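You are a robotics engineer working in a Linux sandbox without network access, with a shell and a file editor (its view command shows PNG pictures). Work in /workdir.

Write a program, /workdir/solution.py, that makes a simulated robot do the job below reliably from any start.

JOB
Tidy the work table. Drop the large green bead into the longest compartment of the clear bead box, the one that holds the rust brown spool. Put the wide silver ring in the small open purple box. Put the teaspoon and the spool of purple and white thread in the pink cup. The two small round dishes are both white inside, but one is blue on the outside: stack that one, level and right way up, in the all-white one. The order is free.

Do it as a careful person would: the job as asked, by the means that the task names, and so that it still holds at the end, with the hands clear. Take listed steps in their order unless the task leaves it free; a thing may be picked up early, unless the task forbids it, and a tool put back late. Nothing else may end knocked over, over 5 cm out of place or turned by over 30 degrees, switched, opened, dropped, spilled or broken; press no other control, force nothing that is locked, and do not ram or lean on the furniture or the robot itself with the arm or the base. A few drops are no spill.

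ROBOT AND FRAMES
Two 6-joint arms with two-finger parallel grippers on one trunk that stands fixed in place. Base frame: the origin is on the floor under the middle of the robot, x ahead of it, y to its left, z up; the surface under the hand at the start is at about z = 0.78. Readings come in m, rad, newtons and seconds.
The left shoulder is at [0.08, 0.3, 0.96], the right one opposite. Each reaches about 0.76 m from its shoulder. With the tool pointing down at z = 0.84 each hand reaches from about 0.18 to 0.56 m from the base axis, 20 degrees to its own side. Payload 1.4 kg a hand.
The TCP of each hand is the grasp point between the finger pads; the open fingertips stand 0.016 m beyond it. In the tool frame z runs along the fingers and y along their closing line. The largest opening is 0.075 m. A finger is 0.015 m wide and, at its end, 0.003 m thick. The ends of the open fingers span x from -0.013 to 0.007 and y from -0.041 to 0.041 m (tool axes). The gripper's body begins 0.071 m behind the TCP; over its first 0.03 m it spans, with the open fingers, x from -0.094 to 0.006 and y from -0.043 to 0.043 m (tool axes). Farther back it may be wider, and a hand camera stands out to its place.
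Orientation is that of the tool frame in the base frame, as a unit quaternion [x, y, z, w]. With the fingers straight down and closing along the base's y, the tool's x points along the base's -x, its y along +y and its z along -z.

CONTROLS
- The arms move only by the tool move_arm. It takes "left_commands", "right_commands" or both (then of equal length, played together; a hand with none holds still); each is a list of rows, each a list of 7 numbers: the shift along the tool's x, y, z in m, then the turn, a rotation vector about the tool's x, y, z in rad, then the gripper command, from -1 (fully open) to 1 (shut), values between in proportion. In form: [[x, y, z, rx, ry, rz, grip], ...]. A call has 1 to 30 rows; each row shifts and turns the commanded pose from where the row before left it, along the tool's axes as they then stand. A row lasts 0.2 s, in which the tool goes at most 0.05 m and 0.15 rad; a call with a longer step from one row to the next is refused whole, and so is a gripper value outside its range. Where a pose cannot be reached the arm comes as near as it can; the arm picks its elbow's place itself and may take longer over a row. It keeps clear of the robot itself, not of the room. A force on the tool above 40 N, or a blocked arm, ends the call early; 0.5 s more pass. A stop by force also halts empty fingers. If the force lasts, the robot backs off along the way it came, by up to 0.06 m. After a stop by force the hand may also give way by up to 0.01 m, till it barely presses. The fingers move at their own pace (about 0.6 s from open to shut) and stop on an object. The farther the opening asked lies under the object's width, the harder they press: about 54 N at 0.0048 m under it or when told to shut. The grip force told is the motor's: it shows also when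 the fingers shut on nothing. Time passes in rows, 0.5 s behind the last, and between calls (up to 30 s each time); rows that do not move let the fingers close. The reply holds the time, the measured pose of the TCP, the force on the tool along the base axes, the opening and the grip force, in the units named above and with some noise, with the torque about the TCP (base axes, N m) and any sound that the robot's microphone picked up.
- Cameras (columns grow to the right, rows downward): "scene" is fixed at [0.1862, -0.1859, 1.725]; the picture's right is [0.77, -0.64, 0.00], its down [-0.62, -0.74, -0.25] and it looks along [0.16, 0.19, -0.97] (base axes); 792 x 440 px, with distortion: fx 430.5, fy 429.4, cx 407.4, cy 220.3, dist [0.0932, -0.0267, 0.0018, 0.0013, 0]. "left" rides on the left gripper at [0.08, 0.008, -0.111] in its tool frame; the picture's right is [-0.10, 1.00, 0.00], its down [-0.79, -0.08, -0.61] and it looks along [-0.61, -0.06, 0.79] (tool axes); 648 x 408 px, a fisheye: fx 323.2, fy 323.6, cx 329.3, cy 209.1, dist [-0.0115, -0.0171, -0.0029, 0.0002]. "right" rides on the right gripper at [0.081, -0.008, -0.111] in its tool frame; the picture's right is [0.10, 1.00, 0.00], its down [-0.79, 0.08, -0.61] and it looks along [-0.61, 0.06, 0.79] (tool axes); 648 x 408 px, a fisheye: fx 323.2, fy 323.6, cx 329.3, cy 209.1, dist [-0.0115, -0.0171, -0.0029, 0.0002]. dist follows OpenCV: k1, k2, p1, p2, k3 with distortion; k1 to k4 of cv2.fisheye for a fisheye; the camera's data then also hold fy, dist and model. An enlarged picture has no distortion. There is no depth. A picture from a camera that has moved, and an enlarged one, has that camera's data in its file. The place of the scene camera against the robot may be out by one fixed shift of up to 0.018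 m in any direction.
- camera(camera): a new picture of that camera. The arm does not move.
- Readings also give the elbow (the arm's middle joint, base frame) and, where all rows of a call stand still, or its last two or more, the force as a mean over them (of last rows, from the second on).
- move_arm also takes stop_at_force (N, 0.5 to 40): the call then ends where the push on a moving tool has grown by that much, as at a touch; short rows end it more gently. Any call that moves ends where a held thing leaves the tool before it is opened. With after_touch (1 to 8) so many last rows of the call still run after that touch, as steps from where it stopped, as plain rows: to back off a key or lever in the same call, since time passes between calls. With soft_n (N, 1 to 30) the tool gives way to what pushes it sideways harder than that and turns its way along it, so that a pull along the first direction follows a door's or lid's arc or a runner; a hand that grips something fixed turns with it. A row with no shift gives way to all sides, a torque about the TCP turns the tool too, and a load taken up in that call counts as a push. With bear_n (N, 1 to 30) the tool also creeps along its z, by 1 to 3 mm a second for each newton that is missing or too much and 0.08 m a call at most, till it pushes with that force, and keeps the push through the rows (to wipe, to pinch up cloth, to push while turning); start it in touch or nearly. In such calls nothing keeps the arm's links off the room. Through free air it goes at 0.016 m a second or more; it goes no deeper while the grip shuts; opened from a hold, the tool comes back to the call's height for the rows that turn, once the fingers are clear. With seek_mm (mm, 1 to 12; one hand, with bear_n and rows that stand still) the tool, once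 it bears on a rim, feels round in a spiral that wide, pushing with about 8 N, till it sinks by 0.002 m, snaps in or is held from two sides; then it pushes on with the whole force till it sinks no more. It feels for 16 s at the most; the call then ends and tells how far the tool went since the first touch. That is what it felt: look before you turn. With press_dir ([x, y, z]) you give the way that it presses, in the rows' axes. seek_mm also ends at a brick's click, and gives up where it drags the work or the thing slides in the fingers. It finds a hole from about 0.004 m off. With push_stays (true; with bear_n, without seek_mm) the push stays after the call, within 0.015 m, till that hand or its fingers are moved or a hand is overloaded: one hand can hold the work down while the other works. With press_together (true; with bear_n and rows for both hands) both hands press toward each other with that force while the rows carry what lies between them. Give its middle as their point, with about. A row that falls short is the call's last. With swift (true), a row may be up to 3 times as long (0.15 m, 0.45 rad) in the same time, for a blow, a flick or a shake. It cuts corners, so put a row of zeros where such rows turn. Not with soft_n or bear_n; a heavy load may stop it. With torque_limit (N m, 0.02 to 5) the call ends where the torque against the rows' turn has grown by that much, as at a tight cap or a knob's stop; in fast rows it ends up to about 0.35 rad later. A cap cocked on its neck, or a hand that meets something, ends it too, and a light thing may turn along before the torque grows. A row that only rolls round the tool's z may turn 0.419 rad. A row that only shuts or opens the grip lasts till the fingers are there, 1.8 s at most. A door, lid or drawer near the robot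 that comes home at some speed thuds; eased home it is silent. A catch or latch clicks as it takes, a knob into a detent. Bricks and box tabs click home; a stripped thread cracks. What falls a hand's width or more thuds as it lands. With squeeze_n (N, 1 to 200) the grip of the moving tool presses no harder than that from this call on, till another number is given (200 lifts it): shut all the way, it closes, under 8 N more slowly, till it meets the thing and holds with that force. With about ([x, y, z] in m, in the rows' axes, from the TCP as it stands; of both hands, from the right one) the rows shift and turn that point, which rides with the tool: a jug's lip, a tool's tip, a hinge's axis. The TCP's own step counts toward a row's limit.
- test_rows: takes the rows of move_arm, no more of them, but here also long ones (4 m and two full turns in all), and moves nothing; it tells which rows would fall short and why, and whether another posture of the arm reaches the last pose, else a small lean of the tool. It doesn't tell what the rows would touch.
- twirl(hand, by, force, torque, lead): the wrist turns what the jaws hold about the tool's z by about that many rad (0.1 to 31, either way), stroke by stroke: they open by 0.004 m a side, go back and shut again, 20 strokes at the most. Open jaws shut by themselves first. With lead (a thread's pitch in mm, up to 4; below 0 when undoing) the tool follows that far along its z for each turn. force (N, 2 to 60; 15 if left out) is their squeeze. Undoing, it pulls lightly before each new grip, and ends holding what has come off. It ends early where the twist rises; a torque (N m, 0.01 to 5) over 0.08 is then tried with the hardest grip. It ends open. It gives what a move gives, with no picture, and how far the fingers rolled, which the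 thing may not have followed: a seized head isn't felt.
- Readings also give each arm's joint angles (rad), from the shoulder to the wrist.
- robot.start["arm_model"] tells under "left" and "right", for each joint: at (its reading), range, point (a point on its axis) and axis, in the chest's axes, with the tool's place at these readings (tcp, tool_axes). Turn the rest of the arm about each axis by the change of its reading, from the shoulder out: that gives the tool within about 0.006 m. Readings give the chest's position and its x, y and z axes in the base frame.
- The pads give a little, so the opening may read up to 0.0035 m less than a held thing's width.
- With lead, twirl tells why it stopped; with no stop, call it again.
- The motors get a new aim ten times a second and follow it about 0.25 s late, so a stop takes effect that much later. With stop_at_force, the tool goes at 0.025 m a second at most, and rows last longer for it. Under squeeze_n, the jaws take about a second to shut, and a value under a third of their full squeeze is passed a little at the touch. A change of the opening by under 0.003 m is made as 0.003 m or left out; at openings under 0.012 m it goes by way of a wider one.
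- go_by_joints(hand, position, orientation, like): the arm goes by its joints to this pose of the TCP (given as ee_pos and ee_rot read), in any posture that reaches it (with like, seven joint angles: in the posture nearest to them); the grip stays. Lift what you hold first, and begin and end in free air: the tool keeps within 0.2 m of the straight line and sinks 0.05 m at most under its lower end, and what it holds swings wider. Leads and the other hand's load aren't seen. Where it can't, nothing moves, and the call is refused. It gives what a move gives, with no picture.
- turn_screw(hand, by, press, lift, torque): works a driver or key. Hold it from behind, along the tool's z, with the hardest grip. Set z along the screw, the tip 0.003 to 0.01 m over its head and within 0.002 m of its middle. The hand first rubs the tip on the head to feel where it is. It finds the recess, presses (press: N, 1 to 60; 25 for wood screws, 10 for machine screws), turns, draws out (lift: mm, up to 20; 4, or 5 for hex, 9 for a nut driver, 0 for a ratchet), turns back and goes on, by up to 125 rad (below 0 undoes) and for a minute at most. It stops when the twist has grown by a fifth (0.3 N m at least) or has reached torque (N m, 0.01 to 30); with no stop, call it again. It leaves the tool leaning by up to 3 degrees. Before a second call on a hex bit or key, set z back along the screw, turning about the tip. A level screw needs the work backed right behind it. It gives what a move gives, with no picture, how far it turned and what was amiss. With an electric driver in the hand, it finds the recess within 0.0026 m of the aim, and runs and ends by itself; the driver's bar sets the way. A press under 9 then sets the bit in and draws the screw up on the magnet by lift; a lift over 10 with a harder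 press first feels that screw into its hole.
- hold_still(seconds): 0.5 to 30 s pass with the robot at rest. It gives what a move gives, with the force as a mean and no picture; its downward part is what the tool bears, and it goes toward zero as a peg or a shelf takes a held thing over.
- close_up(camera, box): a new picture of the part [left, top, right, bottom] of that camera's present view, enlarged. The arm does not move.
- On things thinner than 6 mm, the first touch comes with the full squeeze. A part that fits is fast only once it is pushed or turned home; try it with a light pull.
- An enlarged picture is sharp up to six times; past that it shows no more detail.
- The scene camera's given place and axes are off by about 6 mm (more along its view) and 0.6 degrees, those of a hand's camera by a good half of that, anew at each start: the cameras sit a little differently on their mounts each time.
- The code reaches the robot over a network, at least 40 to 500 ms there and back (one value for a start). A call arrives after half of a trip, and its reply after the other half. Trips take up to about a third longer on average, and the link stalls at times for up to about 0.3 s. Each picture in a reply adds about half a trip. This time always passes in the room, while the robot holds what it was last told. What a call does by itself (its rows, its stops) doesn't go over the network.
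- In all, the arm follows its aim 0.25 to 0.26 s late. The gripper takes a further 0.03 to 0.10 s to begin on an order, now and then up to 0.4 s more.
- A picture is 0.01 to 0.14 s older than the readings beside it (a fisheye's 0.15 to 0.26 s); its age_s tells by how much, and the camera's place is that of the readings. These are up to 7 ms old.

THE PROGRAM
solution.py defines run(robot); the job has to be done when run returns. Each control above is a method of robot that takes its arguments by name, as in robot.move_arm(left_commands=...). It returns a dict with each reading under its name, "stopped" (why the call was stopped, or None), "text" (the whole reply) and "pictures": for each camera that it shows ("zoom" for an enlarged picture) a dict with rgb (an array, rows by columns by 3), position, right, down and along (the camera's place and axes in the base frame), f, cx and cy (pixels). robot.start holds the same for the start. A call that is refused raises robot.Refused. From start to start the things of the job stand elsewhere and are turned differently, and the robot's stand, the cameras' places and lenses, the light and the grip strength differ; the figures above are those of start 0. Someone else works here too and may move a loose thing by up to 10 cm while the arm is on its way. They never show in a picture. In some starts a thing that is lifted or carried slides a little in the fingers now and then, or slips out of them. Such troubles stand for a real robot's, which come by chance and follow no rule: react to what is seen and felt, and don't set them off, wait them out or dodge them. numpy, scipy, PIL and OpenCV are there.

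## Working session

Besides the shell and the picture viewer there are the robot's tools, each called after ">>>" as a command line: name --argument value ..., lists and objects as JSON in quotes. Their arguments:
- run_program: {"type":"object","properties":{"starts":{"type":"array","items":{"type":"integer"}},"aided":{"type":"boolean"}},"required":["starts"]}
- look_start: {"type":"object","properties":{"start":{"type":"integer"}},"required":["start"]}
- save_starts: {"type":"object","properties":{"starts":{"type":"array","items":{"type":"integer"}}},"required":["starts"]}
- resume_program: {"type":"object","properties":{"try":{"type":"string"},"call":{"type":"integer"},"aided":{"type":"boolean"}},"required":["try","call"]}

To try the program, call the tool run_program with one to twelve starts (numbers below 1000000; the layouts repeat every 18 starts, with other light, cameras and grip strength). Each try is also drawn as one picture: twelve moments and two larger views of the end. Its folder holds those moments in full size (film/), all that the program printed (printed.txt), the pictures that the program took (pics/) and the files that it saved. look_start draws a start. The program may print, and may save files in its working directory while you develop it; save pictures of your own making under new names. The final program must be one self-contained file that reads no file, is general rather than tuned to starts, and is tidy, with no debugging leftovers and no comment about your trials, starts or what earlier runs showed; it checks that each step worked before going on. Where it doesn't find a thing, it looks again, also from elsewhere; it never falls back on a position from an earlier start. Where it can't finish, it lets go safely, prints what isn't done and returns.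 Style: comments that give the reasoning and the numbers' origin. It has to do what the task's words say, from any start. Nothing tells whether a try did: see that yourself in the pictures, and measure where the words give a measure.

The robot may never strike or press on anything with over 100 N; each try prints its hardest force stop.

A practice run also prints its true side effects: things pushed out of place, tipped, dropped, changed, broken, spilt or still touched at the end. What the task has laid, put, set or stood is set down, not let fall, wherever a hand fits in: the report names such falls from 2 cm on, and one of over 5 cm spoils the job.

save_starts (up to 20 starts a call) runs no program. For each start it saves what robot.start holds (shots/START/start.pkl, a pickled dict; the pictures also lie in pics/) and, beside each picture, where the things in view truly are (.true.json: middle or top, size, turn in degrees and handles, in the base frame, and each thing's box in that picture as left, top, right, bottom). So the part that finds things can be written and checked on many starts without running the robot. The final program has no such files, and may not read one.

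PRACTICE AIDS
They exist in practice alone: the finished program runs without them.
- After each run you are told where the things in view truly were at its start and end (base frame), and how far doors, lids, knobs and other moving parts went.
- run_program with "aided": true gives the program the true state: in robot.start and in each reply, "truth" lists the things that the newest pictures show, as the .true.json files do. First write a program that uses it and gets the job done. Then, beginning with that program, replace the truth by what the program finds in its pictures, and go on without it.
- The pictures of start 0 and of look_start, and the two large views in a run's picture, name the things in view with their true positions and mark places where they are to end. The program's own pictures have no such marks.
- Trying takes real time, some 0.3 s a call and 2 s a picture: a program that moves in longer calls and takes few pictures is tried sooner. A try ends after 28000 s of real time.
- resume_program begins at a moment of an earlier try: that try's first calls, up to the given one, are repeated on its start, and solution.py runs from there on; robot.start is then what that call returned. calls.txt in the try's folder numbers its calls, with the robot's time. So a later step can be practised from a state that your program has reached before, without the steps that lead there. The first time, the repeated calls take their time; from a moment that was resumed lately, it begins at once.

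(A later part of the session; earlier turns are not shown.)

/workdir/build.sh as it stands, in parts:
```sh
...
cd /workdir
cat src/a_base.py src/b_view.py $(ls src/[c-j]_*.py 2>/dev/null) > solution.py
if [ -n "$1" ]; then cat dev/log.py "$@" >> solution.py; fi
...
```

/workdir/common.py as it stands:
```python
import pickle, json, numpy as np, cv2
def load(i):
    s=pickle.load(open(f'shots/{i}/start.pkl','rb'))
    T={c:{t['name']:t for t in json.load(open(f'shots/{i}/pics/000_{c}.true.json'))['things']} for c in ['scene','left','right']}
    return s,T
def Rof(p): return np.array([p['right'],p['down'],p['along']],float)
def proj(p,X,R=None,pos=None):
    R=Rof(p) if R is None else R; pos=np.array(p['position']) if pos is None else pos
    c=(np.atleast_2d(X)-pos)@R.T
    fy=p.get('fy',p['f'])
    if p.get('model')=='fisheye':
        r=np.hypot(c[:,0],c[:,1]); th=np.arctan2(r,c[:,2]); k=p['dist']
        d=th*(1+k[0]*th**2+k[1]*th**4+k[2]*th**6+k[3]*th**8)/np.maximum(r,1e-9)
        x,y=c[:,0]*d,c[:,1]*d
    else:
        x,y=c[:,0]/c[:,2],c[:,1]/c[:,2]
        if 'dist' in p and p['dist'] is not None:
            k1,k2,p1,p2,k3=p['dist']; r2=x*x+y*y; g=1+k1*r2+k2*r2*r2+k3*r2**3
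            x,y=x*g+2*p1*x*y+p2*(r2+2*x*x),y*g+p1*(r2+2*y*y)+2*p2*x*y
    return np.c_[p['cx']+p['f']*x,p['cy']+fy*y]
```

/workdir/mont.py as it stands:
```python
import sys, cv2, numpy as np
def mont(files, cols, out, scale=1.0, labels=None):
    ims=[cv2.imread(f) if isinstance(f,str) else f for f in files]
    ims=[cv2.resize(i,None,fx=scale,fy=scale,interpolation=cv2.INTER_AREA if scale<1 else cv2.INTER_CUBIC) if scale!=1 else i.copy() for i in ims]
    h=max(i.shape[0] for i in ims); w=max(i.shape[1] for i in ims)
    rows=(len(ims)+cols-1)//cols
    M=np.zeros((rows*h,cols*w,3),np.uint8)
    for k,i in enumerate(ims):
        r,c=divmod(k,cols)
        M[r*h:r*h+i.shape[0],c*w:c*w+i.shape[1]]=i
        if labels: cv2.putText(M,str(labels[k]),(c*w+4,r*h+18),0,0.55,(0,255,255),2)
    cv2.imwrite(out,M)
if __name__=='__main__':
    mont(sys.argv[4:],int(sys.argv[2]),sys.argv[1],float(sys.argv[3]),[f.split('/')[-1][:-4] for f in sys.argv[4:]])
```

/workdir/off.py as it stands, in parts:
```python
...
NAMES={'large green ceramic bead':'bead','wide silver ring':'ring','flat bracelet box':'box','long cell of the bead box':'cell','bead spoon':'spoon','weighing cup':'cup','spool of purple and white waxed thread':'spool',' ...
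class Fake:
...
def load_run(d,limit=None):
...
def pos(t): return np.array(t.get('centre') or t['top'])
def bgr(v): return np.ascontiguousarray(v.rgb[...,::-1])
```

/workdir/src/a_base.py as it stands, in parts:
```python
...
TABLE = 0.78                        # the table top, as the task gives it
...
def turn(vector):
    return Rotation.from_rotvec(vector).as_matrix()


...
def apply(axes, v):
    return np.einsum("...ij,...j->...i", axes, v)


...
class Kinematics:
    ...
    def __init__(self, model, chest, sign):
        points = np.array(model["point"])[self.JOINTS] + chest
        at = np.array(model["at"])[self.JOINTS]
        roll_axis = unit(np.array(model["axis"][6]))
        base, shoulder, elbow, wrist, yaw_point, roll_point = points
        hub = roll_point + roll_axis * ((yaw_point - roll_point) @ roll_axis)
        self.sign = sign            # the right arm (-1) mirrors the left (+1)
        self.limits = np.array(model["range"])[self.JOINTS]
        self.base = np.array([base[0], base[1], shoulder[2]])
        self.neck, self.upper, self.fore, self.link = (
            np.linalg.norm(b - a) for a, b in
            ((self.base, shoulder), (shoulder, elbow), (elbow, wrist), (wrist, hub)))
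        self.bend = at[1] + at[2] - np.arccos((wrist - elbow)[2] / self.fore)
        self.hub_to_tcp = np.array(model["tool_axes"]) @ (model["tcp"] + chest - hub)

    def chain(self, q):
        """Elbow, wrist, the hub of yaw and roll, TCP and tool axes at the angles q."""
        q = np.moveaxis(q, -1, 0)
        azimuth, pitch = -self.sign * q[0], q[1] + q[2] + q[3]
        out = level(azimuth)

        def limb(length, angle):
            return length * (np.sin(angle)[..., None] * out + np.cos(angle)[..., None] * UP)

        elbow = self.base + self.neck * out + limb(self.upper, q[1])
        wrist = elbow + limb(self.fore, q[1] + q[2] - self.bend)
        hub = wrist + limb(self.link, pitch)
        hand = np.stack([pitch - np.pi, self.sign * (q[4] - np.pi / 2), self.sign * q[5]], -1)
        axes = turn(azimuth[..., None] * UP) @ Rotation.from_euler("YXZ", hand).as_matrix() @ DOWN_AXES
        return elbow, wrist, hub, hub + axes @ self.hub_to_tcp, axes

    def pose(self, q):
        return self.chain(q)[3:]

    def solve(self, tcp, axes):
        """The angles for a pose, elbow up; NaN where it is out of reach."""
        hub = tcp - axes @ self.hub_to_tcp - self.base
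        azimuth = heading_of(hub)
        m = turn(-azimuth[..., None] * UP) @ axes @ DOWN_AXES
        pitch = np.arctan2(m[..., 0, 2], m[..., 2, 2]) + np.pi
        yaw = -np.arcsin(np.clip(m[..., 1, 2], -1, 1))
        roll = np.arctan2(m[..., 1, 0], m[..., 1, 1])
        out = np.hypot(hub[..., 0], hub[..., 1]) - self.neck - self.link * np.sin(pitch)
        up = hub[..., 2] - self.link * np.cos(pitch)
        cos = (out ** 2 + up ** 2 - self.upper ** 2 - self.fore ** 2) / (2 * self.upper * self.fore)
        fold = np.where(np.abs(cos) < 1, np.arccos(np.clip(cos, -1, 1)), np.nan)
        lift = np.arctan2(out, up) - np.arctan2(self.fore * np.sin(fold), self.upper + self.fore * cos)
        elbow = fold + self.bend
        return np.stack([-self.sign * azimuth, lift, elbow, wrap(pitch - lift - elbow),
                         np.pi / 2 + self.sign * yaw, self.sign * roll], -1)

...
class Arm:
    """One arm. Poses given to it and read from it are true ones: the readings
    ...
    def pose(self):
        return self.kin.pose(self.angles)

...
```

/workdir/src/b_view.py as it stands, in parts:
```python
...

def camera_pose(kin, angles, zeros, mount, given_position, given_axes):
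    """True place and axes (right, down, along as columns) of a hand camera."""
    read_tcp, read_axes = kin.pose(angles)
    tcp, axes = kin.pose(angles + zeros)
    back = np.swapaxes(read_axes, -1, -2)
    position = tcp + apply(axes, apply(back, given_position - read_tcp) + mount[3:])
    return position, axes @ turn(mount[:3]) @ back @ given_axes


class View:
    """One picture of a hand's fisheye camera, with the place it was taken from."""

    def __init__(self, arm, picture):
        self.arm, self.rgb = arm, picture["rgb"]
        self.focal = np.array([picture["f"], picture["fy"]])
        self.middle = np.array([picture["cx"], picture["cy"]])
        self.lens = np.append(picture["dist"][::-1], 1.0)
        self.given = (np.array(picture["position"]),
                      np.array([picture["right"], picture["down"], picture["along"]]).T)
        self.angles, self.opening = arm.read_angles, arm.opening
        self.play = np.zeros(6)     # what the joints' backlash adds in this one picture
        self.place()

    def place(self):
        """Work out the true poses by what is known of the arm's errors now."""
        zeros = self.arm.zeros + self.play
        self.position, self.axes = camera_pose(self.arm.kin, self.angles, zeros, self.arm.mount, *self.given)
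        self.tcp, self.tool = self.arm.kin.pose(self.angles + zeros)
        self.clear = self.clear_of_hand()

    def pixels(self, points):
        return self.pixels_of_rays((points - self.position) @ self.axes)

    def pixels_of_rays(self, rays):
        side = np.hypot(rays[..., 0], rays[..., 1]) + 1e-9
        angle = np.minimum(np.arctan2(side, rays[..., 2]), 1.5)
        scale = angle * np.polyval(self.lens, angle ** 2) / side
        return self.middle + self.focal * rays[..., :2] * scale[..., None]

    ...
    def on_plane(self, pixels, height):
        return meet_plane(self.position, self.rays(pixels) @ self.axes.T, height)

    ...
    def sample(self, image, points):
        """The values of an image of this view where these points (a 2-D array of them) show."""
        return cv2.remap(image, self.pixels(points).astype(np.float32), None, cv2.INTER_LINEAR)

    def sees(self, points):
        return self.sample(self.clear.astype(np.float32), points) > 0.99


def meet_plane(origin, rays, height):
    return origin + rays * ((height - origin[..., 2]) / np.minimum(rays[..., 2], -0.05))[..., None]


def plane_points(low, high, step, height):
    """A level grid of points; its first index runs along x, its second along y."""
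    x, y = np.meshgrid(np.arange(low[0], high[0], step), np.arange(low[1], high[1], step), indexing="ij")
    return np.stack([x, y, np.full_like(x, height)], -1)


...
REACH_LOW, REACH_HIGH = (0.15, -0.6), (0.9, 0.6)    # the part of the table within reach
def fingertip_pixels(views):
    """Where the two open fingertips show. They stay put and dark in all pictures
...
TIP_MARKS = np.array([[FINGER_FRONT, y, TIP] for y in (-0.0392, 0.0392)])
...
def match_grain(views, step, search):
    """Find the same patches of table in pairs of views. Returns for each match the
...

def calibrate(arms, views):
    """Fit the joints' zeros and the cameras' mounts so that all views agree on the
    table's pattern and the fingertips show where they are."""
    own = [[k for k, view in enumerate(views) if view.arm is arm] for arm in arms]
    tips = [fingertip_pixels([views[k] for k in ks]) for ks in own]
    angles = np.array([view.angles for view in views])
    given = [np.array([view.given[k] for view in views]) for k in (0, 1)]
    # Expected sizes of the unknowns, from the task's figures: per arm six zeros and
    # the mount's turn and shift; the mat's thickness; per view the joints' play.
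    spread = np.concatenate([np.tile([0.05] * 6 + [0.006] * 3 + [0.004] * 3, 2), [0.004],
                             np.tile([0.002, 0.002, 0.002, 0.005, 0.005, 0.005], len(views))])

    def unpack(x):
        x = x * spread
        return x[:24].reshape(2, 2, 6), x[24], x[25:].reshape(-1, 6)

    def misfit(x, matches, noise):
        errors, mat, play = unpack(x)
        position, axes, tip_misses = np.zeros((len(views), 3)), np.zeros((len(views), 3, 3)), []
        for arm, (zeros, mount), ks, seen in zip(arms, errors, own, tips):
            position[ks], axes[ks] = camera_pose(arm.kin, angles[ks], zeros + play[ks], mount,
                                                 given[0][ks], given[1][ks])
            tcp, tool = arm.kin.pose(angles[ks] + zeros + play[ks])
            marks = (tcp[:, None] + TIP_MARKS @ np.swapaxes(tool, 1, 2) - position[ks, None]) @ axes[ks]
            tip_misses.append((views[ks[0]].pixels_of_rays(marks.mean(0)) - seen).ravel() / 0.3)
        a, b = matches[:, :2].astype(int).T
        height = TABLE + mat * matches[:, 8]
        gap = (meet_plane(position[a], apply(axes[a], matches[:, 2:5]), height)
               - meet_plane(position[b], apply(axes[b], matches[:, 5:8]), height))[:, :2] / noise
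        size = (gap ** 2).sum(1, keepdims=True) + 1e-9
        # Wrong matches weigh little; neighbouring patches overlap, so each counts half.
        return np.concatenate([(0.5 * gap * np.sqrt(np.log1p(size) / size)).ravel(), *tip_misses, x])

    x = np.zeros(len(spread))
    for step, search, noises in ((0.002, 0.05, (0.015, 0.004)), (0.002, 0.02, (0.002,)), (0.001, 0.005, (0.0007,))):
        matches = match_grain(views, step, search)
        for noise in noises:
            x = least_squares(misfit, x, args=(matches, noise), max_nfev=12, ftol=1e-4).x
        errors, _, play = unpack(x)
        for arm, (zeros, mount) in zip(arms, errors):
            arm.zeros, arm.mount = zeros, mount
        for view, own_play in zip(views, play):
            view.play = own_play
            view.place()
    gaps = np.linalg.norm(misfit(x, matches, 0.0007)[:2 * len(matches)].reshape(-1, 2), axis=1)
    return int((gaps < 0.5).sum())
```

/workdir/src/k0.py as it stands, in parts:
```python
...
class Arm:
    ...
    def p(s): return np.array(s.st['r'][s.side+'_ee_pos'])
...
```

View /workdir/v/a.png

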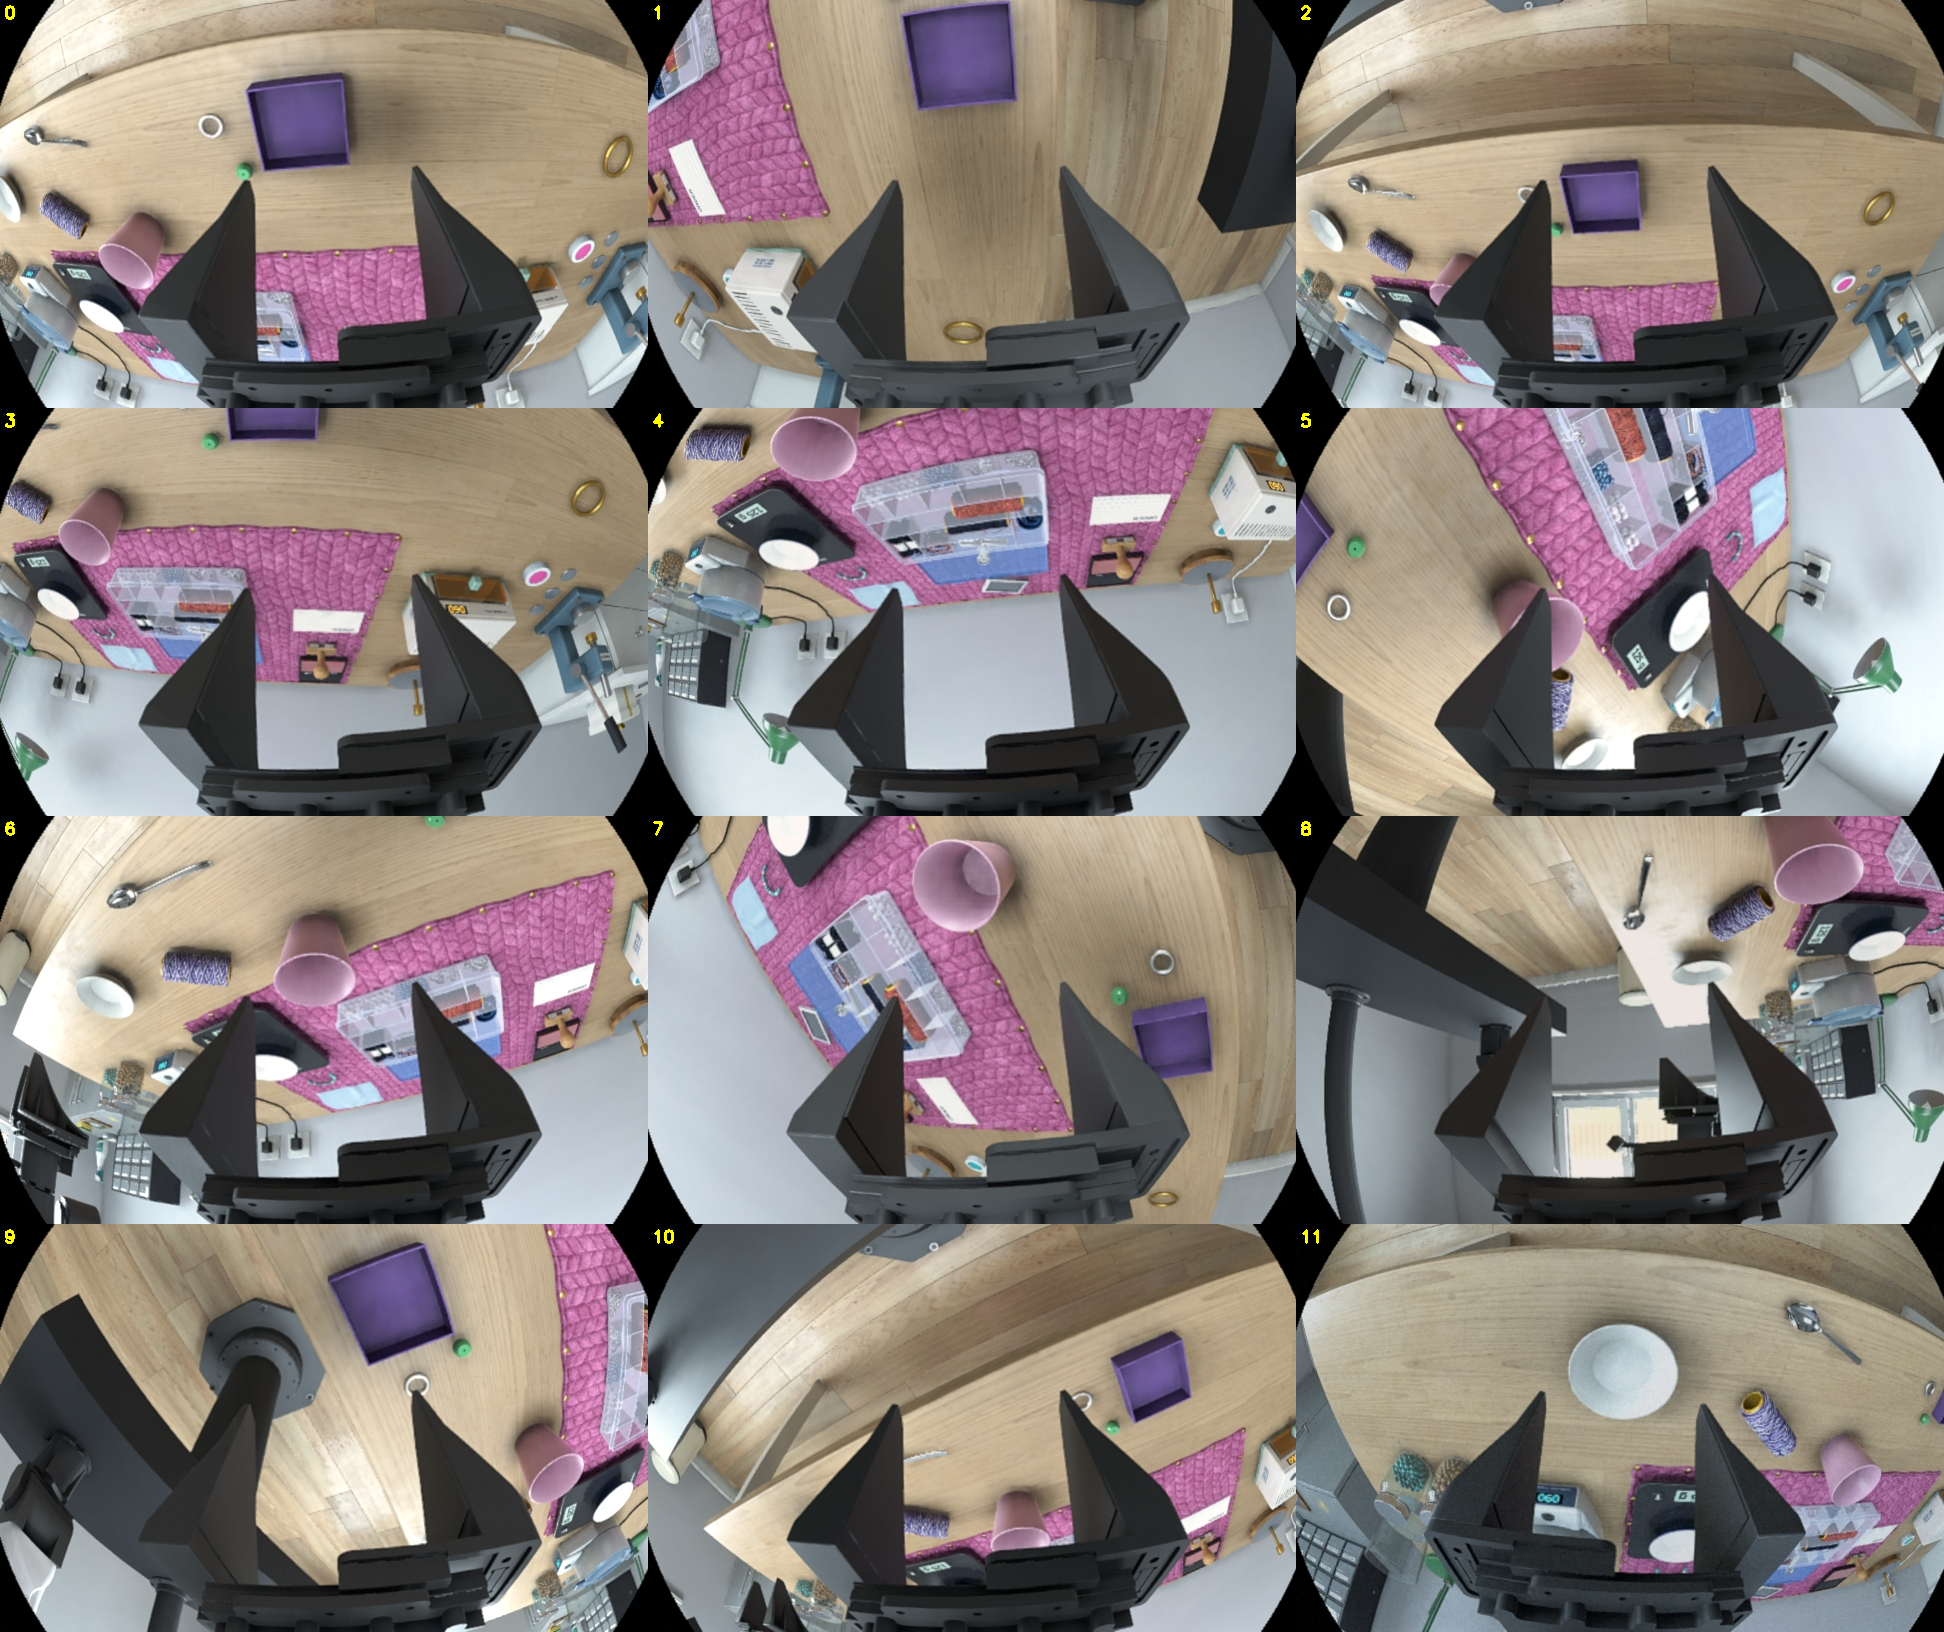

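```bash
cd /workdir && python3 - <<'EOF'
s=open('src/b_view.py').read()
s=s.replace("""        self.play = np.zeros(6)     # what the joints' backlash adds in this one picture
        self.place()
""","""        self.play = np.zeros(6)     # what the joints' backlash adds in this one picture
        self.place()
        self.hue, self.colourful, self.bright = cv2.split(cv2.cvtColor(
            cv2.GaussianBlur(self.rgb.astype(np.float32) / 255, (0, 0), 0.8), cv2.COLOR_RGB2HSV))
        self.wood = self.coloured(15, 60, 0.1, 0.25)
        self.mat = self.coloured(295, 345, 0.3, 0.15)

    def coloured(self, low, high, colourful, bright):
        return ((self.hue > low) & (self.hue < high) & (self.colourful > colourful) & (self.bright > bright)).astype(np.float32)
""")
open('src/b_view.py','w').write(s)
EOF
cat > t4.py <<'EOF'
exec(open('off.py').read())
def bead_err(views,T):
    out=[]
    for k,v in enumerate(views):
        P=pos(T['bead']); u=v.pixels(P)
        if not v.sees(P[None,None])[0,0]: continue
        m=v.coloured(110,175,0.3,0.15); n,lab,st,c=cv2.connectedComponentsWithStats(m.astype(np.uint8))
        d=np.linalg.norm(c[1:]-u,axis=1)+1000*(st[1:,4]<40)
        if len(d)==0 or d.min()>40 or np.linalg.norm(P-v.position)>0.4: continue
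        out.append((k,*((v.on_plane(c[1+d.argmin()],P[2])-P)[:2]*1000).round(1).tolist()))
    return out
for d in sys.argv[1:]:
    log,arms,views,T=load_run(d); t=time.time()
    print(d); print(' before',bead_err(views,T))
    n=calibrate(arms,views); print(' matches',n,'time %.1f'%(time.time()-t))
    for a in arms: print('  ',a.name,np.degrees(a.zeros).round(1),np.degrees(a.mount[:3]).round(2),(a.mount[3:]*1000).round(1))
    print('  play',np.degrees(np.std([v.play for v in views],axis=0)).round(2))
    print(' after',bead_err(views,T))
EOF
python3 t4.py runs/007_*
```

```text
runs/007_start0
 before [(0, -2.6, -3.6), (2, -4.6, -2.9), (7, -8.2, -6.1), (9, -2.5, 5.7), (10, -13.1, 3.2)]
 matches 3339 time 18.1
   left [ 1.3  0.4 -1.  -0.3  1.5 -0.7] [0.25 0.07 0.23] [-2.  -0.   2.2]
   right [-0.2  0.3 -0.4  0.9  1.4 -1.8] [-0.03 -0.12  0.13] [ 3.3  1.4 -3.4]
  play [0.08 0.08 0.05 0.17 0.25 0.12]
 after [(0, 4.8, -4.5), (2, 4.9, -4.6), (7, 4.5, -4.2), (9, 4.2, 0.6), (10, 4.9, -4.2)]
runs/007_start2
 before [(3, -4.8, 4.8), (5, 4.6, 2.8), (7, 2.9, 5.4), (9, -2.4, -5.0)]
 matches 2963 time 18.0
   left [-1.2  0.2 -0.4 -0.1  0.3  1.9] [ 0.34 -0.05  0.17] [0.6 0.4 2.7]
   right [ 1.4 -0.2 -0.4 -2.8  1.1  2.3] [-0.35  0.13  0.04] [ 4.6  0.7 -5.1]
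  play [0.08 0.07 0.05 0.15 0.19 0.1 ]
 after [(0, 5.8, 8.3), (3, 5.7, 8.5), (5, 5.7, 8.4), (7, 5.4, 8.9), (9, 5.7, 8.1)]
runs/007_start7
 before [(5, 11.6, -11.7), (6, 16.7, -11.0), (7, 10.0, -3.0), (9, 14.8, -15.6)]
 matches 2922 time 18.3
   left [ 0.7  0.3 -0.4  2.5  0.7  0.6] [ 0.36 -0.32  0.23] [ 4.3 -1.9 -1.6]
   right [-0.3  0.2  0.3  3.3  0.4 -2.4] [-0.4   0.04 -0.4 ] [ 6.7 -0.7 -1.4]
  play [0.09 0.07 0.06 0.19 0.2  0.09]
 after [(5, -9.7, -0.9), (6, -8.9, -5.0), (7, -8.8, -4.9), (9, -8.5, -5.5)]
runs/007_start9
 before [(0, 21.0, 3.3), (1, 17.9, 13.8), (3, 31.6, 5.4), (6, 14.0, -17.2), (9, 18.3, -7.8)]
 matches 3153 time 23.1
   left [-4.1  0.4  0.1  4.2 -0.2 -1.2] [ 0.05 -0.05 -0.02] [ 1.3 -0.6  1. ]
   right [ 3.4  0.1 -0.5 -4.8 -0.2  1.3] [ 0.04 -0.22 -0.41] [ 2.5  3.1 -5.9]
  play [0.09 0.07 0.08 0.27 0.28 0.16]
 after [(0, -18.4, 30.6), (1, -18.4, 30.9), (3, -18.4, 30.8), (5, -18.3, 30.3), (6, -18.1, 31.0), (9, -18.6, 27.4)]
```

```bash
cd /workdir && cat calfit.py | head -40; cat > t5.py <<'EOF'
exec(open('off.py').read())
log,arms,views,T=load_run(sys.argv[1]); calibrate(arms,views)
m=match_grain(views,0.002,0.02); a,b=m[:,:2].astype(int).T
print('cross',((a<11)&(b>=11)).sum(),'of',len(m))
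P=np.array([v.position for v in views]);A=np.array([v.axes for v in views])
pa=meet_plane(P[a],apply(A[a],m[:,2:5]),TABLE+0.003*m[:,8]); pb=meet_plane(P[b],apply(A[b],m[:,5:8]),TABLE+0.003*m[:,8]); g=np.linalg.norm(pa-pb,axis=1)
for nm,s in (('LL',b<11),('LR',(a<11)&(b>=11)),('RR',a>=11)): print(nm,s.sum(),np.percentile(g[s]*1000,[25,50,75,90]).round(2))
pts=plane_points(REACH_LOW,REACH_HIGH,0.001,TABLE); ims=[]
for arm in arms:
    st=np.array([np.where(v.sees(pts)[...,None]&(np.linalg.norm(pts-v.position,axis=-1)<0.5)[...,None],v.sample(bgr(v),pts),np.nan) for v in views if v.arm is arm],np.float32)
    im=np.nan_to_num(np.nanmedian(st,0)).astype(np.uint8)
    for k,t in T.items():
        if k in NAMES.values(): p=pos(t); cv2.drawMarker(im,(int((p[1]+.6)*1000),int((p[0]-.15)*1000)),(0,0,255),0,12)
    ims.append(im)
mont(ims,1,'v/a.png')
EOF
python3 t5.py runs/007_start9 2>&1 | grep -v -i warn
```

```text
import re,sys,pickle,subprocess,numpy as np
from scipy.spatial.transform import Rotation as Rot
from scipy.optimize import least_squares
exec(open('src/k0.py').read())
for st,txt in ((15,'v/r15.txt'),(10,'v/r10.txt')):
    L=[l for l in pickle.load(open(f'runs/004_start{st}/log.pkl','rb')) if l[1]!='scene']
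    s0=pickle.load(open(f'shots/{st}/start.pkl','rb'))
    lines=open(txt).read().strip().split('\n'); D=[]
    assert len(lines)==len(L)
    for l,t in zip(L,lines):
        v=[np.array(x.split(),float) for x in re.findall(r'\[(.*?)\]',t)]; n=int(t.split()[-2])
        if n>45: D.append((l[1],l[0],np.array(l[3][l[1]+'_joint angles'])[[0,1,3,4,5,6]],np.radians(v[0]),v[2]/1000))
    K={a:Kin(s0['arm_model'][a],np.array(s0['chest position'])) for a in ('left','right')}
    def res(x,full=False):
        o=[]
        for a,tag,q,r,p in D:
            k=0 if a=='left' else 9
            p0,R0=K[a].fk(q); p1,R1=K[a].fk(q+x[k:k+6]); p1=p1+R1@x[k+6:k+9]
            W=rotv(x[18:21]); p1=W@(p1-[0.45,0,0.78])+[0.45,0,0.78]+x[21:24]; R1=W@R1
            o.append(np.r_[np.degrees(Rot.from_matrix(R1@R0.T).as_rotvec()-r)/0.4,(p1-p0-p)*1000/1.5])
        if full: return np.array(o)*[.4,.4,.4,1.5,1.5,1.5]
        return np.r_[np.ravel(o),x/np.r_[[.06]*6,[.003]*3,[.06]*6,[.003]*3,[.01]*3,[.015,.015,.005]]]
    s=least_squares(res,np.zeros(24),x_scale=0.01); x=s.x
    print(st,'L',np.degrees(x[:6]).round(1),(x[6:9]*1e3).round(1),'R',np.degrees(x[9:15]).round(1),(x[15:18]*1e3).round(1),'map',np.degrees(x[18:21]).round(1),(x[21:]*1e3).round(1))
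    r=res(x,True); print(' rms',np.sqrt((r**2).mean(0)).round(2),'max',np.abs(r).max(0).round(1))
  im=np.nan_to_num(np.nanmedian(st,0)).astype(np.uint8)
cross 1553 of 3801
LL 1209 [0.39 0.69 1.38 5.9 ]
LR 1553 [ 0.76  1.4   3.63 14.46]
RR 1039 [ 0.43  0.86  2.62 12.78]
```

View /workdir/v/a.png

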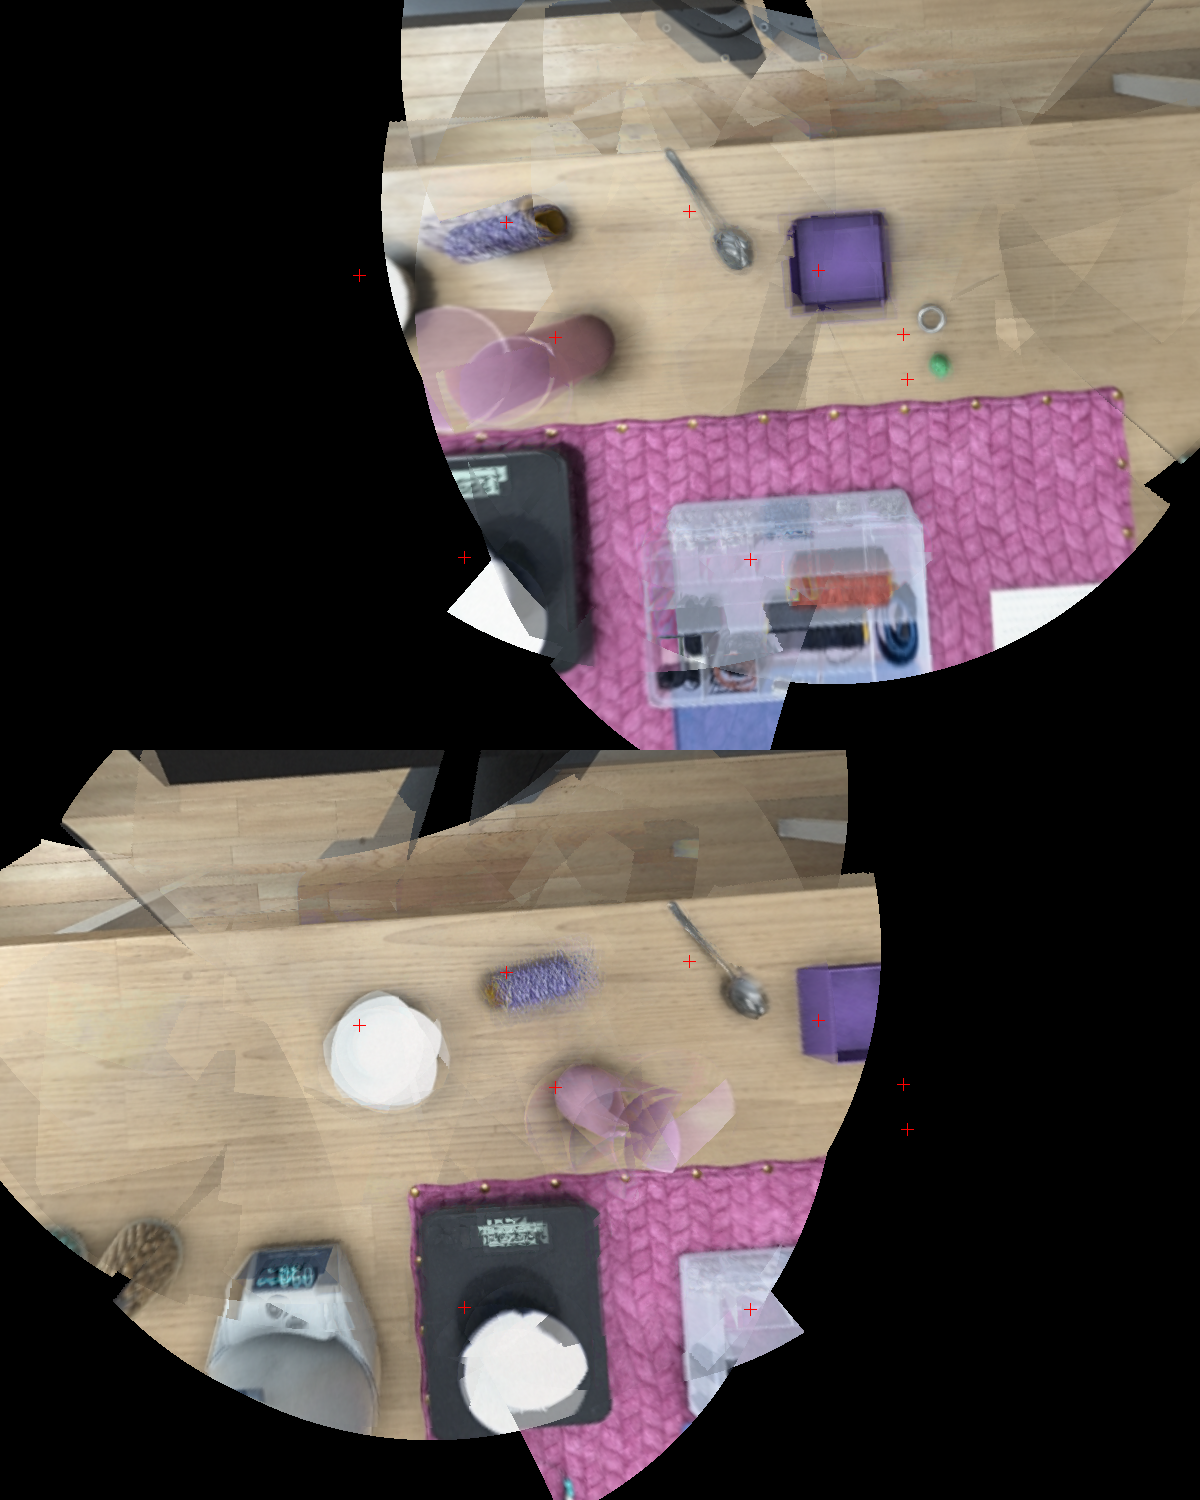

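```bash
cd /workdir && python3 - <<'EOF'
s=open('src/a_base.py').read()
s=s.replace("""        self.hub_to_tcp = np.array(model["tool_axes"]) @ (model["tcp"] + chest - hub)
""","""        self.hub_to_tcp = np.array(model["tool_axes"]) @ (model["tcp"] + chest - hub)
        self.shift = np.zeros(3)    # where the whole arm truly stands, less where it is said to
""")
s=s.replace("elbow = self.base + self.neck * out","elbow = self.base + self.shift + self.neck * out")
s=s.replace("hub = tcp - axes @ self.hub_to_tcp - self.base","hub = tcp - axes @ self.hub_to_tcp - self.base - self.shift")
open('src/a_base.py','w').write(s)
s=open('src/b_view.py').read()
a=s.index('def camera_pose'); b=s.index('class View')
s=s[:a]+'''def camera_pose(arm, angles, seat_position, seat_axes):
    """True place and axes (right, down, along as columns) of a hand's camera, and of its tool."""
    tcp, tool = arm.kin.pose(angles + arm.zeros)
    return tcp + apply(tool, seat_position + arm.mount[3:]), tool @ turn(arm.mount[:3]) @ seat_axes, tcp, tool


'''+s[b:]
s=s.replace("""        self.given = (np.array(picture["position"]),
                      np.array([picture["right"], picture["down"], picture["along"]]).T)
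        self.angles, self.opening = arm.read_angles, arm.opening
""","""        self.angles, self.opening = arm.read_angles, arm.opening
        tcp, tool = arm.kin.pose(self.angles)
        self.seat = ((picture["position"] - tcp + arm.kin.shift) @ tool,
                     tool.T @ np.array([picture["right"], picture["down"], picture["along"]]).T)
""")
s=s.replace("""        zeros = self.arm.zeros + self.play
        self.position, self.axes = camera_pose(self.arm.kin, self.angles, zeros, self.arm.mount, *self.given)
        self.tcp, self.tool = self.arm.kin.pose(self.angles + zeros)
""","""        self.position, self.axes, self.tcp, self.tool = camera_pose(self.arm, self.angles + self.play, *self.seat)
""")
a=s.index('def calibrate')
s=s[:a]+'''def calibrate(arms, views):
    """Fit the arms' errors so that all views agree on the table's pattern and the
    fingertips show where they are. Returns the number of matches that then agree."""
    own = [[k for k, view in enumerate(views) if view.arm is arm] for arm in arms]
    tips = [fingertip_pixels([views[k] for k in ks]) for ks in own]
    angles = np.array([view.angles for view in views])
    seats = [np.array([view.seat[k] for view in views]) for k in (0, 1)]
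    told = [arm.kin.pose(angles[ks])[0].mean(0) for arm, ks in zip(arms, own)]
    # Expected sizes of the unknowns, from the task's figures: per arm six zeros, the
    # mount's turn and shift and the arm's shift; the mat's thickness; per view the joints' play.
    spread = np.concatenate([np.tile([0.05] * 6 + [0.006] * 3 + [0.004] * 3 + [0.02] * 3, 2), [0.004],
                             np.tile([0.002, 0.002, 0.002, 0.005, 0.005, 0.005], len(views))])

    def adopt(x):
        x = np.append(x, np.zeros(len(spread) - len(x))) * spread
        for arm, errors in zip(arms, x[:30].reshape(2, 15)):
            arm.zeros, arm.mount, arm.kin.shift = errors[:6], errors[6:12], errors[12:]
        return x[30], x[31:].reshape(-1, 6)

    def misfit(x, matches, noise):
        mat, play = adopt(x)
        position, axes, others = np.zeros((len(views), 3)), np.zeros((len(views), 3, 3)), [x]
        for arm, ks, seen, middle in zip(arms, own, tips, told):
            position[ks], axes[ks], tcp, tool = camera_pose(arm, angles[ks] + play[ks], seats[0][ks], seats[1][ks])
            marks = (tcp[:, None] + TIP_MARKS @ np.swapaxes(tool, 1, 2) - position[ks, None]) @ axes[ks]
            others.append((views[ks[0]].pixels_of_rays(marks.mean(0)) - seen).ravel() / 0.3)
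            others.append((tcp.mean(0) - middle) / 0.008)   # on the whole the TCP is read about right
        a, b = matches[:, :2].astype(int).T
        height = TABLE + mat * matches[:, 8]
        gap = (meet_plane(position[a], apply(axes[a], matches[:, 2:5]), height)
               - meet_plane(position[b], apply(axes[b], matches[:, 5:8]), height))[:, :2] / noise
        size = (gap ** 2).sum(1, keepdims=True) + 1e-9
        # Wrong matches weigh little; neighbouring patches overlap, so each counts half.
        return np.concatenate([(0.5 * gap * np.sqrt(np.log1p(size) / size)).ravel(), *others])

    # From coarse to fine; the joints' play is let in only at the last stage.
    x = np.zeros(31)
    for step, search, noises in ((0.002, 0.05, (0.015, 0.004)), (0.002, 0.02, (0.002,)), (0.001, 0.005, (0.0007,))):
        matches = match_grain(views, step, search)
        if step < 0.002:
            x = np.append(x, np.zeros(6 * len(views)))
        for noise in noises:
            x = least_squares(misfit, x, args=(matches, noise), max_nfev=12, ftol=1e-4).x
        for view, play in zip(views, adopt(x)[1]):
            view.play = play
            view.place()
    gaps = np.linalg.norm(misfit(x, matches, 0.0007)[:2 * len(matches)].reshape(-1, 2), axis=1)
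    return int((gaps < 0.5).sum())


'''
open('src/b_view.py','w').write(s)
s=open('t4.py').read()
s=s.replace("(a.mount[3:]*1000).round(1))","(a.mount[3:]*1000).round(1),'shift',(a.kin.shift*1000).round(1),'err at start',((a.kin.pose(np.array(log[0][3][a.name+'_joint angles'])[[0,1,3,4,5,6]]+a.zeros)[0]-log[0][3][a.name+'_ee_pos'])*1000).round(1))").replace("print(' before',bead_err(views,T))","")
open('t4.py','w').write(s)
EOF
python3 t4.py runs/007_*
```

```text
runs/007_start0
 matches 3062 time 15.0
   left [ 0.6  0.3 -1.  -0.2  1.5 -0.8] [0.24 0.08 0.24] [-2.  -0.   2.2] shift [-4.4  0.7 -0.7] err at start [1.3 2.6 0.9]
   right [ 0.3  0.3 -0.4  1.   1.4 -1.8] [-0.04 -0.11  0.13] [ 3.3  1.4 -3.4] shift [ 1.7  2.3 -0.5] err at start [-0.8 -1.7  0.4]
  play [0.07 0.07 0.05 0.17 0.24 0.11]
 after [(0, 1.0, 0.7), (2, 1.1, 0.4), (7, 0.8, 0.9), (9, 0.4, 5.7), (10, 1.2, 0.9)]
runs/007_start2
 matches 2775 time 14.8
   left [-0.3  0.2 -1.1  0.5  0.3  1.9] [ 0.33 -0.03  0.17] [0.6 0.4 2.7] shift [-1.2 -2.1 -2.4] err at start [ 2.2 -0.9  0.9]
   right [ 0.5 -0.2 -0.4 -2.7  1.1  2.4] [-0.35  0.12  0.04] [ 4.6  0.7 -5. ] shift [-10.9  -2.6  -0.4] err at start [ 3.6 -0.6  0.8]
  play [0.07 0.06 0.05 0.14 0.18 0.11]
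 after [(0, 2.7, -0.9), (3, 2.7, -0.6), (5, 2.6, -0.8), (7, 2.4, -0.3), (9, 2.6, -1.2)]
runs/007_start7
 matches 2886 time 15.1
   left [ 0.2  0.3 -0.7  2.9  0.6  0.6] [ 0.36 -0.32  0.24] [ 4.3 -1.9 -1.6] shift [ 6.9  1.2 -0.9] err at start [-1.5  1.1  2.1]
   right [ 0.2  0.2 -0.4  4.   0.3 -2.3] [-0.38  0.1  -0.39] [ 6.6 -0.6 -1.4] shift [11.8  0.5 -2.9] err at start [-3.4 -1.6  1. ]
  play [0.09 0.07 0.05 0.16 0.19 0.09]
 after [(5, -1.9, 4.5), (6, -1.1, 0.3), (7, -1.0, 0.6), (9, -0.7, -0.1)]
runs/007_start9
 matches 2692 time 15.2
   left [-0.7  0.4 -1.   5.3 -0.3 -1. ] [ 0.01 -0.04 -0.04] [ 1.2 -0.7  1.1] shift [15.2 -5.4 -3.8] err at start [ -0.4 -14.3   0.8]
   right [ 0.5  0.3 -0.9 -4.6 -0.2  1.5] [ 0.06 -0.17 -0.39] [ 2.4  3.2 -5.9] shift [-18.9  -9.5   0.3] err at start [ 4.3 -4.3 -1.5]
  play [0.09 0.08 0.06 0.22 0.29 0.16]
 after [(0, -2.6, -1.7), (1, -2.5, -1.4), (3, -2.7, -1.4), (6, -2.5, -1.5)]
```

```bash
cd /workdir && cat > t6.py <<'EOF'
exec(open('off.py').read())
from common import load
import collections
S=collections.defaultdict(list); tiles=collections.defaultdict(list)
for i in range(58):
    s,T=load(i); rd=dict(s)
    for n in('left','right'):
        v=View(Arm(Fake(s),n,rd),s['pictures'][n])
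        w=(v.wood>0)&v.clear; med=np.median(v.rgb[w],0); gain=np.array([175,155,130])/med
        S['wood0'].append(np.r_[med,0,0,0])
        rgb=cv2.GaussianBlur(v.rgb.astype(np.float32),(0,0),.8)*gain.astype(np.float32)/255; hsv=cv2.cvtColor(rgb,cv2.COLOR_RGB2HSV)
        m=(v.mat>0)&v.clear
        if m.sum()>2000: S['mat'].append(np.percentile(hsv[m],[10,90],axis=0).T.ravel())
        S['wood'].append(np.percentile(hsv[w],[2,98],axis=0).T.ravel())
        for k,t in T[n].items():
            if k in NAMES and 'box' in t:
                l,tp,r,b=t['box']
                if l<5 or tp<5 or r>643 or b>400 or v.clear[tp:b,l:r].mean()<0.95: continue
                c=v.rgb[max(0,tp-12):b+12,max(0,l-12):r+12,::-1]; tiles[NAMES[k]].append(cv2.resize(c,None,fx=110/max(c.shape),fy=110/max(c.shape),interpolation=cv2.INTER_CUBIC))
ims=[]
for k in ('bead','ring','box','spoon','cup','spool','white','blue'):
    t=tiles[k]; print(k,len(t)); t=t[::max(1,len(t)//16)][:16]; ims+=t+[np.zeros((10,10,3),np.uint8)]*(16-len(t))
mont(ims,16,'v/a.png')
for k,v in S.items(): print(k,np.percentile(v,[0,50,100],axis=0).round(2))
EOF
python3 t6.py
```

```text
bead 50
ring 44
box 27
spoon 34
cup 33
spool 23
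white 15
blue 11
wood0 [[136.  122.   99.    0.    0.    0. ]
 [173.5 159.5 135.    0.    0.    0. ]
 [224.  209.  178.    0.    0.    0. ]]
mat [[3.1515e+02 3.2108e+02 3.5000e-01 4.2000e-01 2.5000e-01 6.2000e-01]
 [3.1933e+02 3.2625e+02 3.8000e-01 4.6000e-01 4.8000e-01 7.1000e-01]
 [3.2406e+02 3.3255e+02 4.0000e-01 4.8000e-01 5.8000e-01 8.5000e-01]]
wood [[22.99 33.31  0.08  0.28  0.34  0.75]
 [29.25 35.66  0.16  0.3   0.42  0.84]
 [31.34 37.37  0.23  0.46  0.51  0.98]]
```

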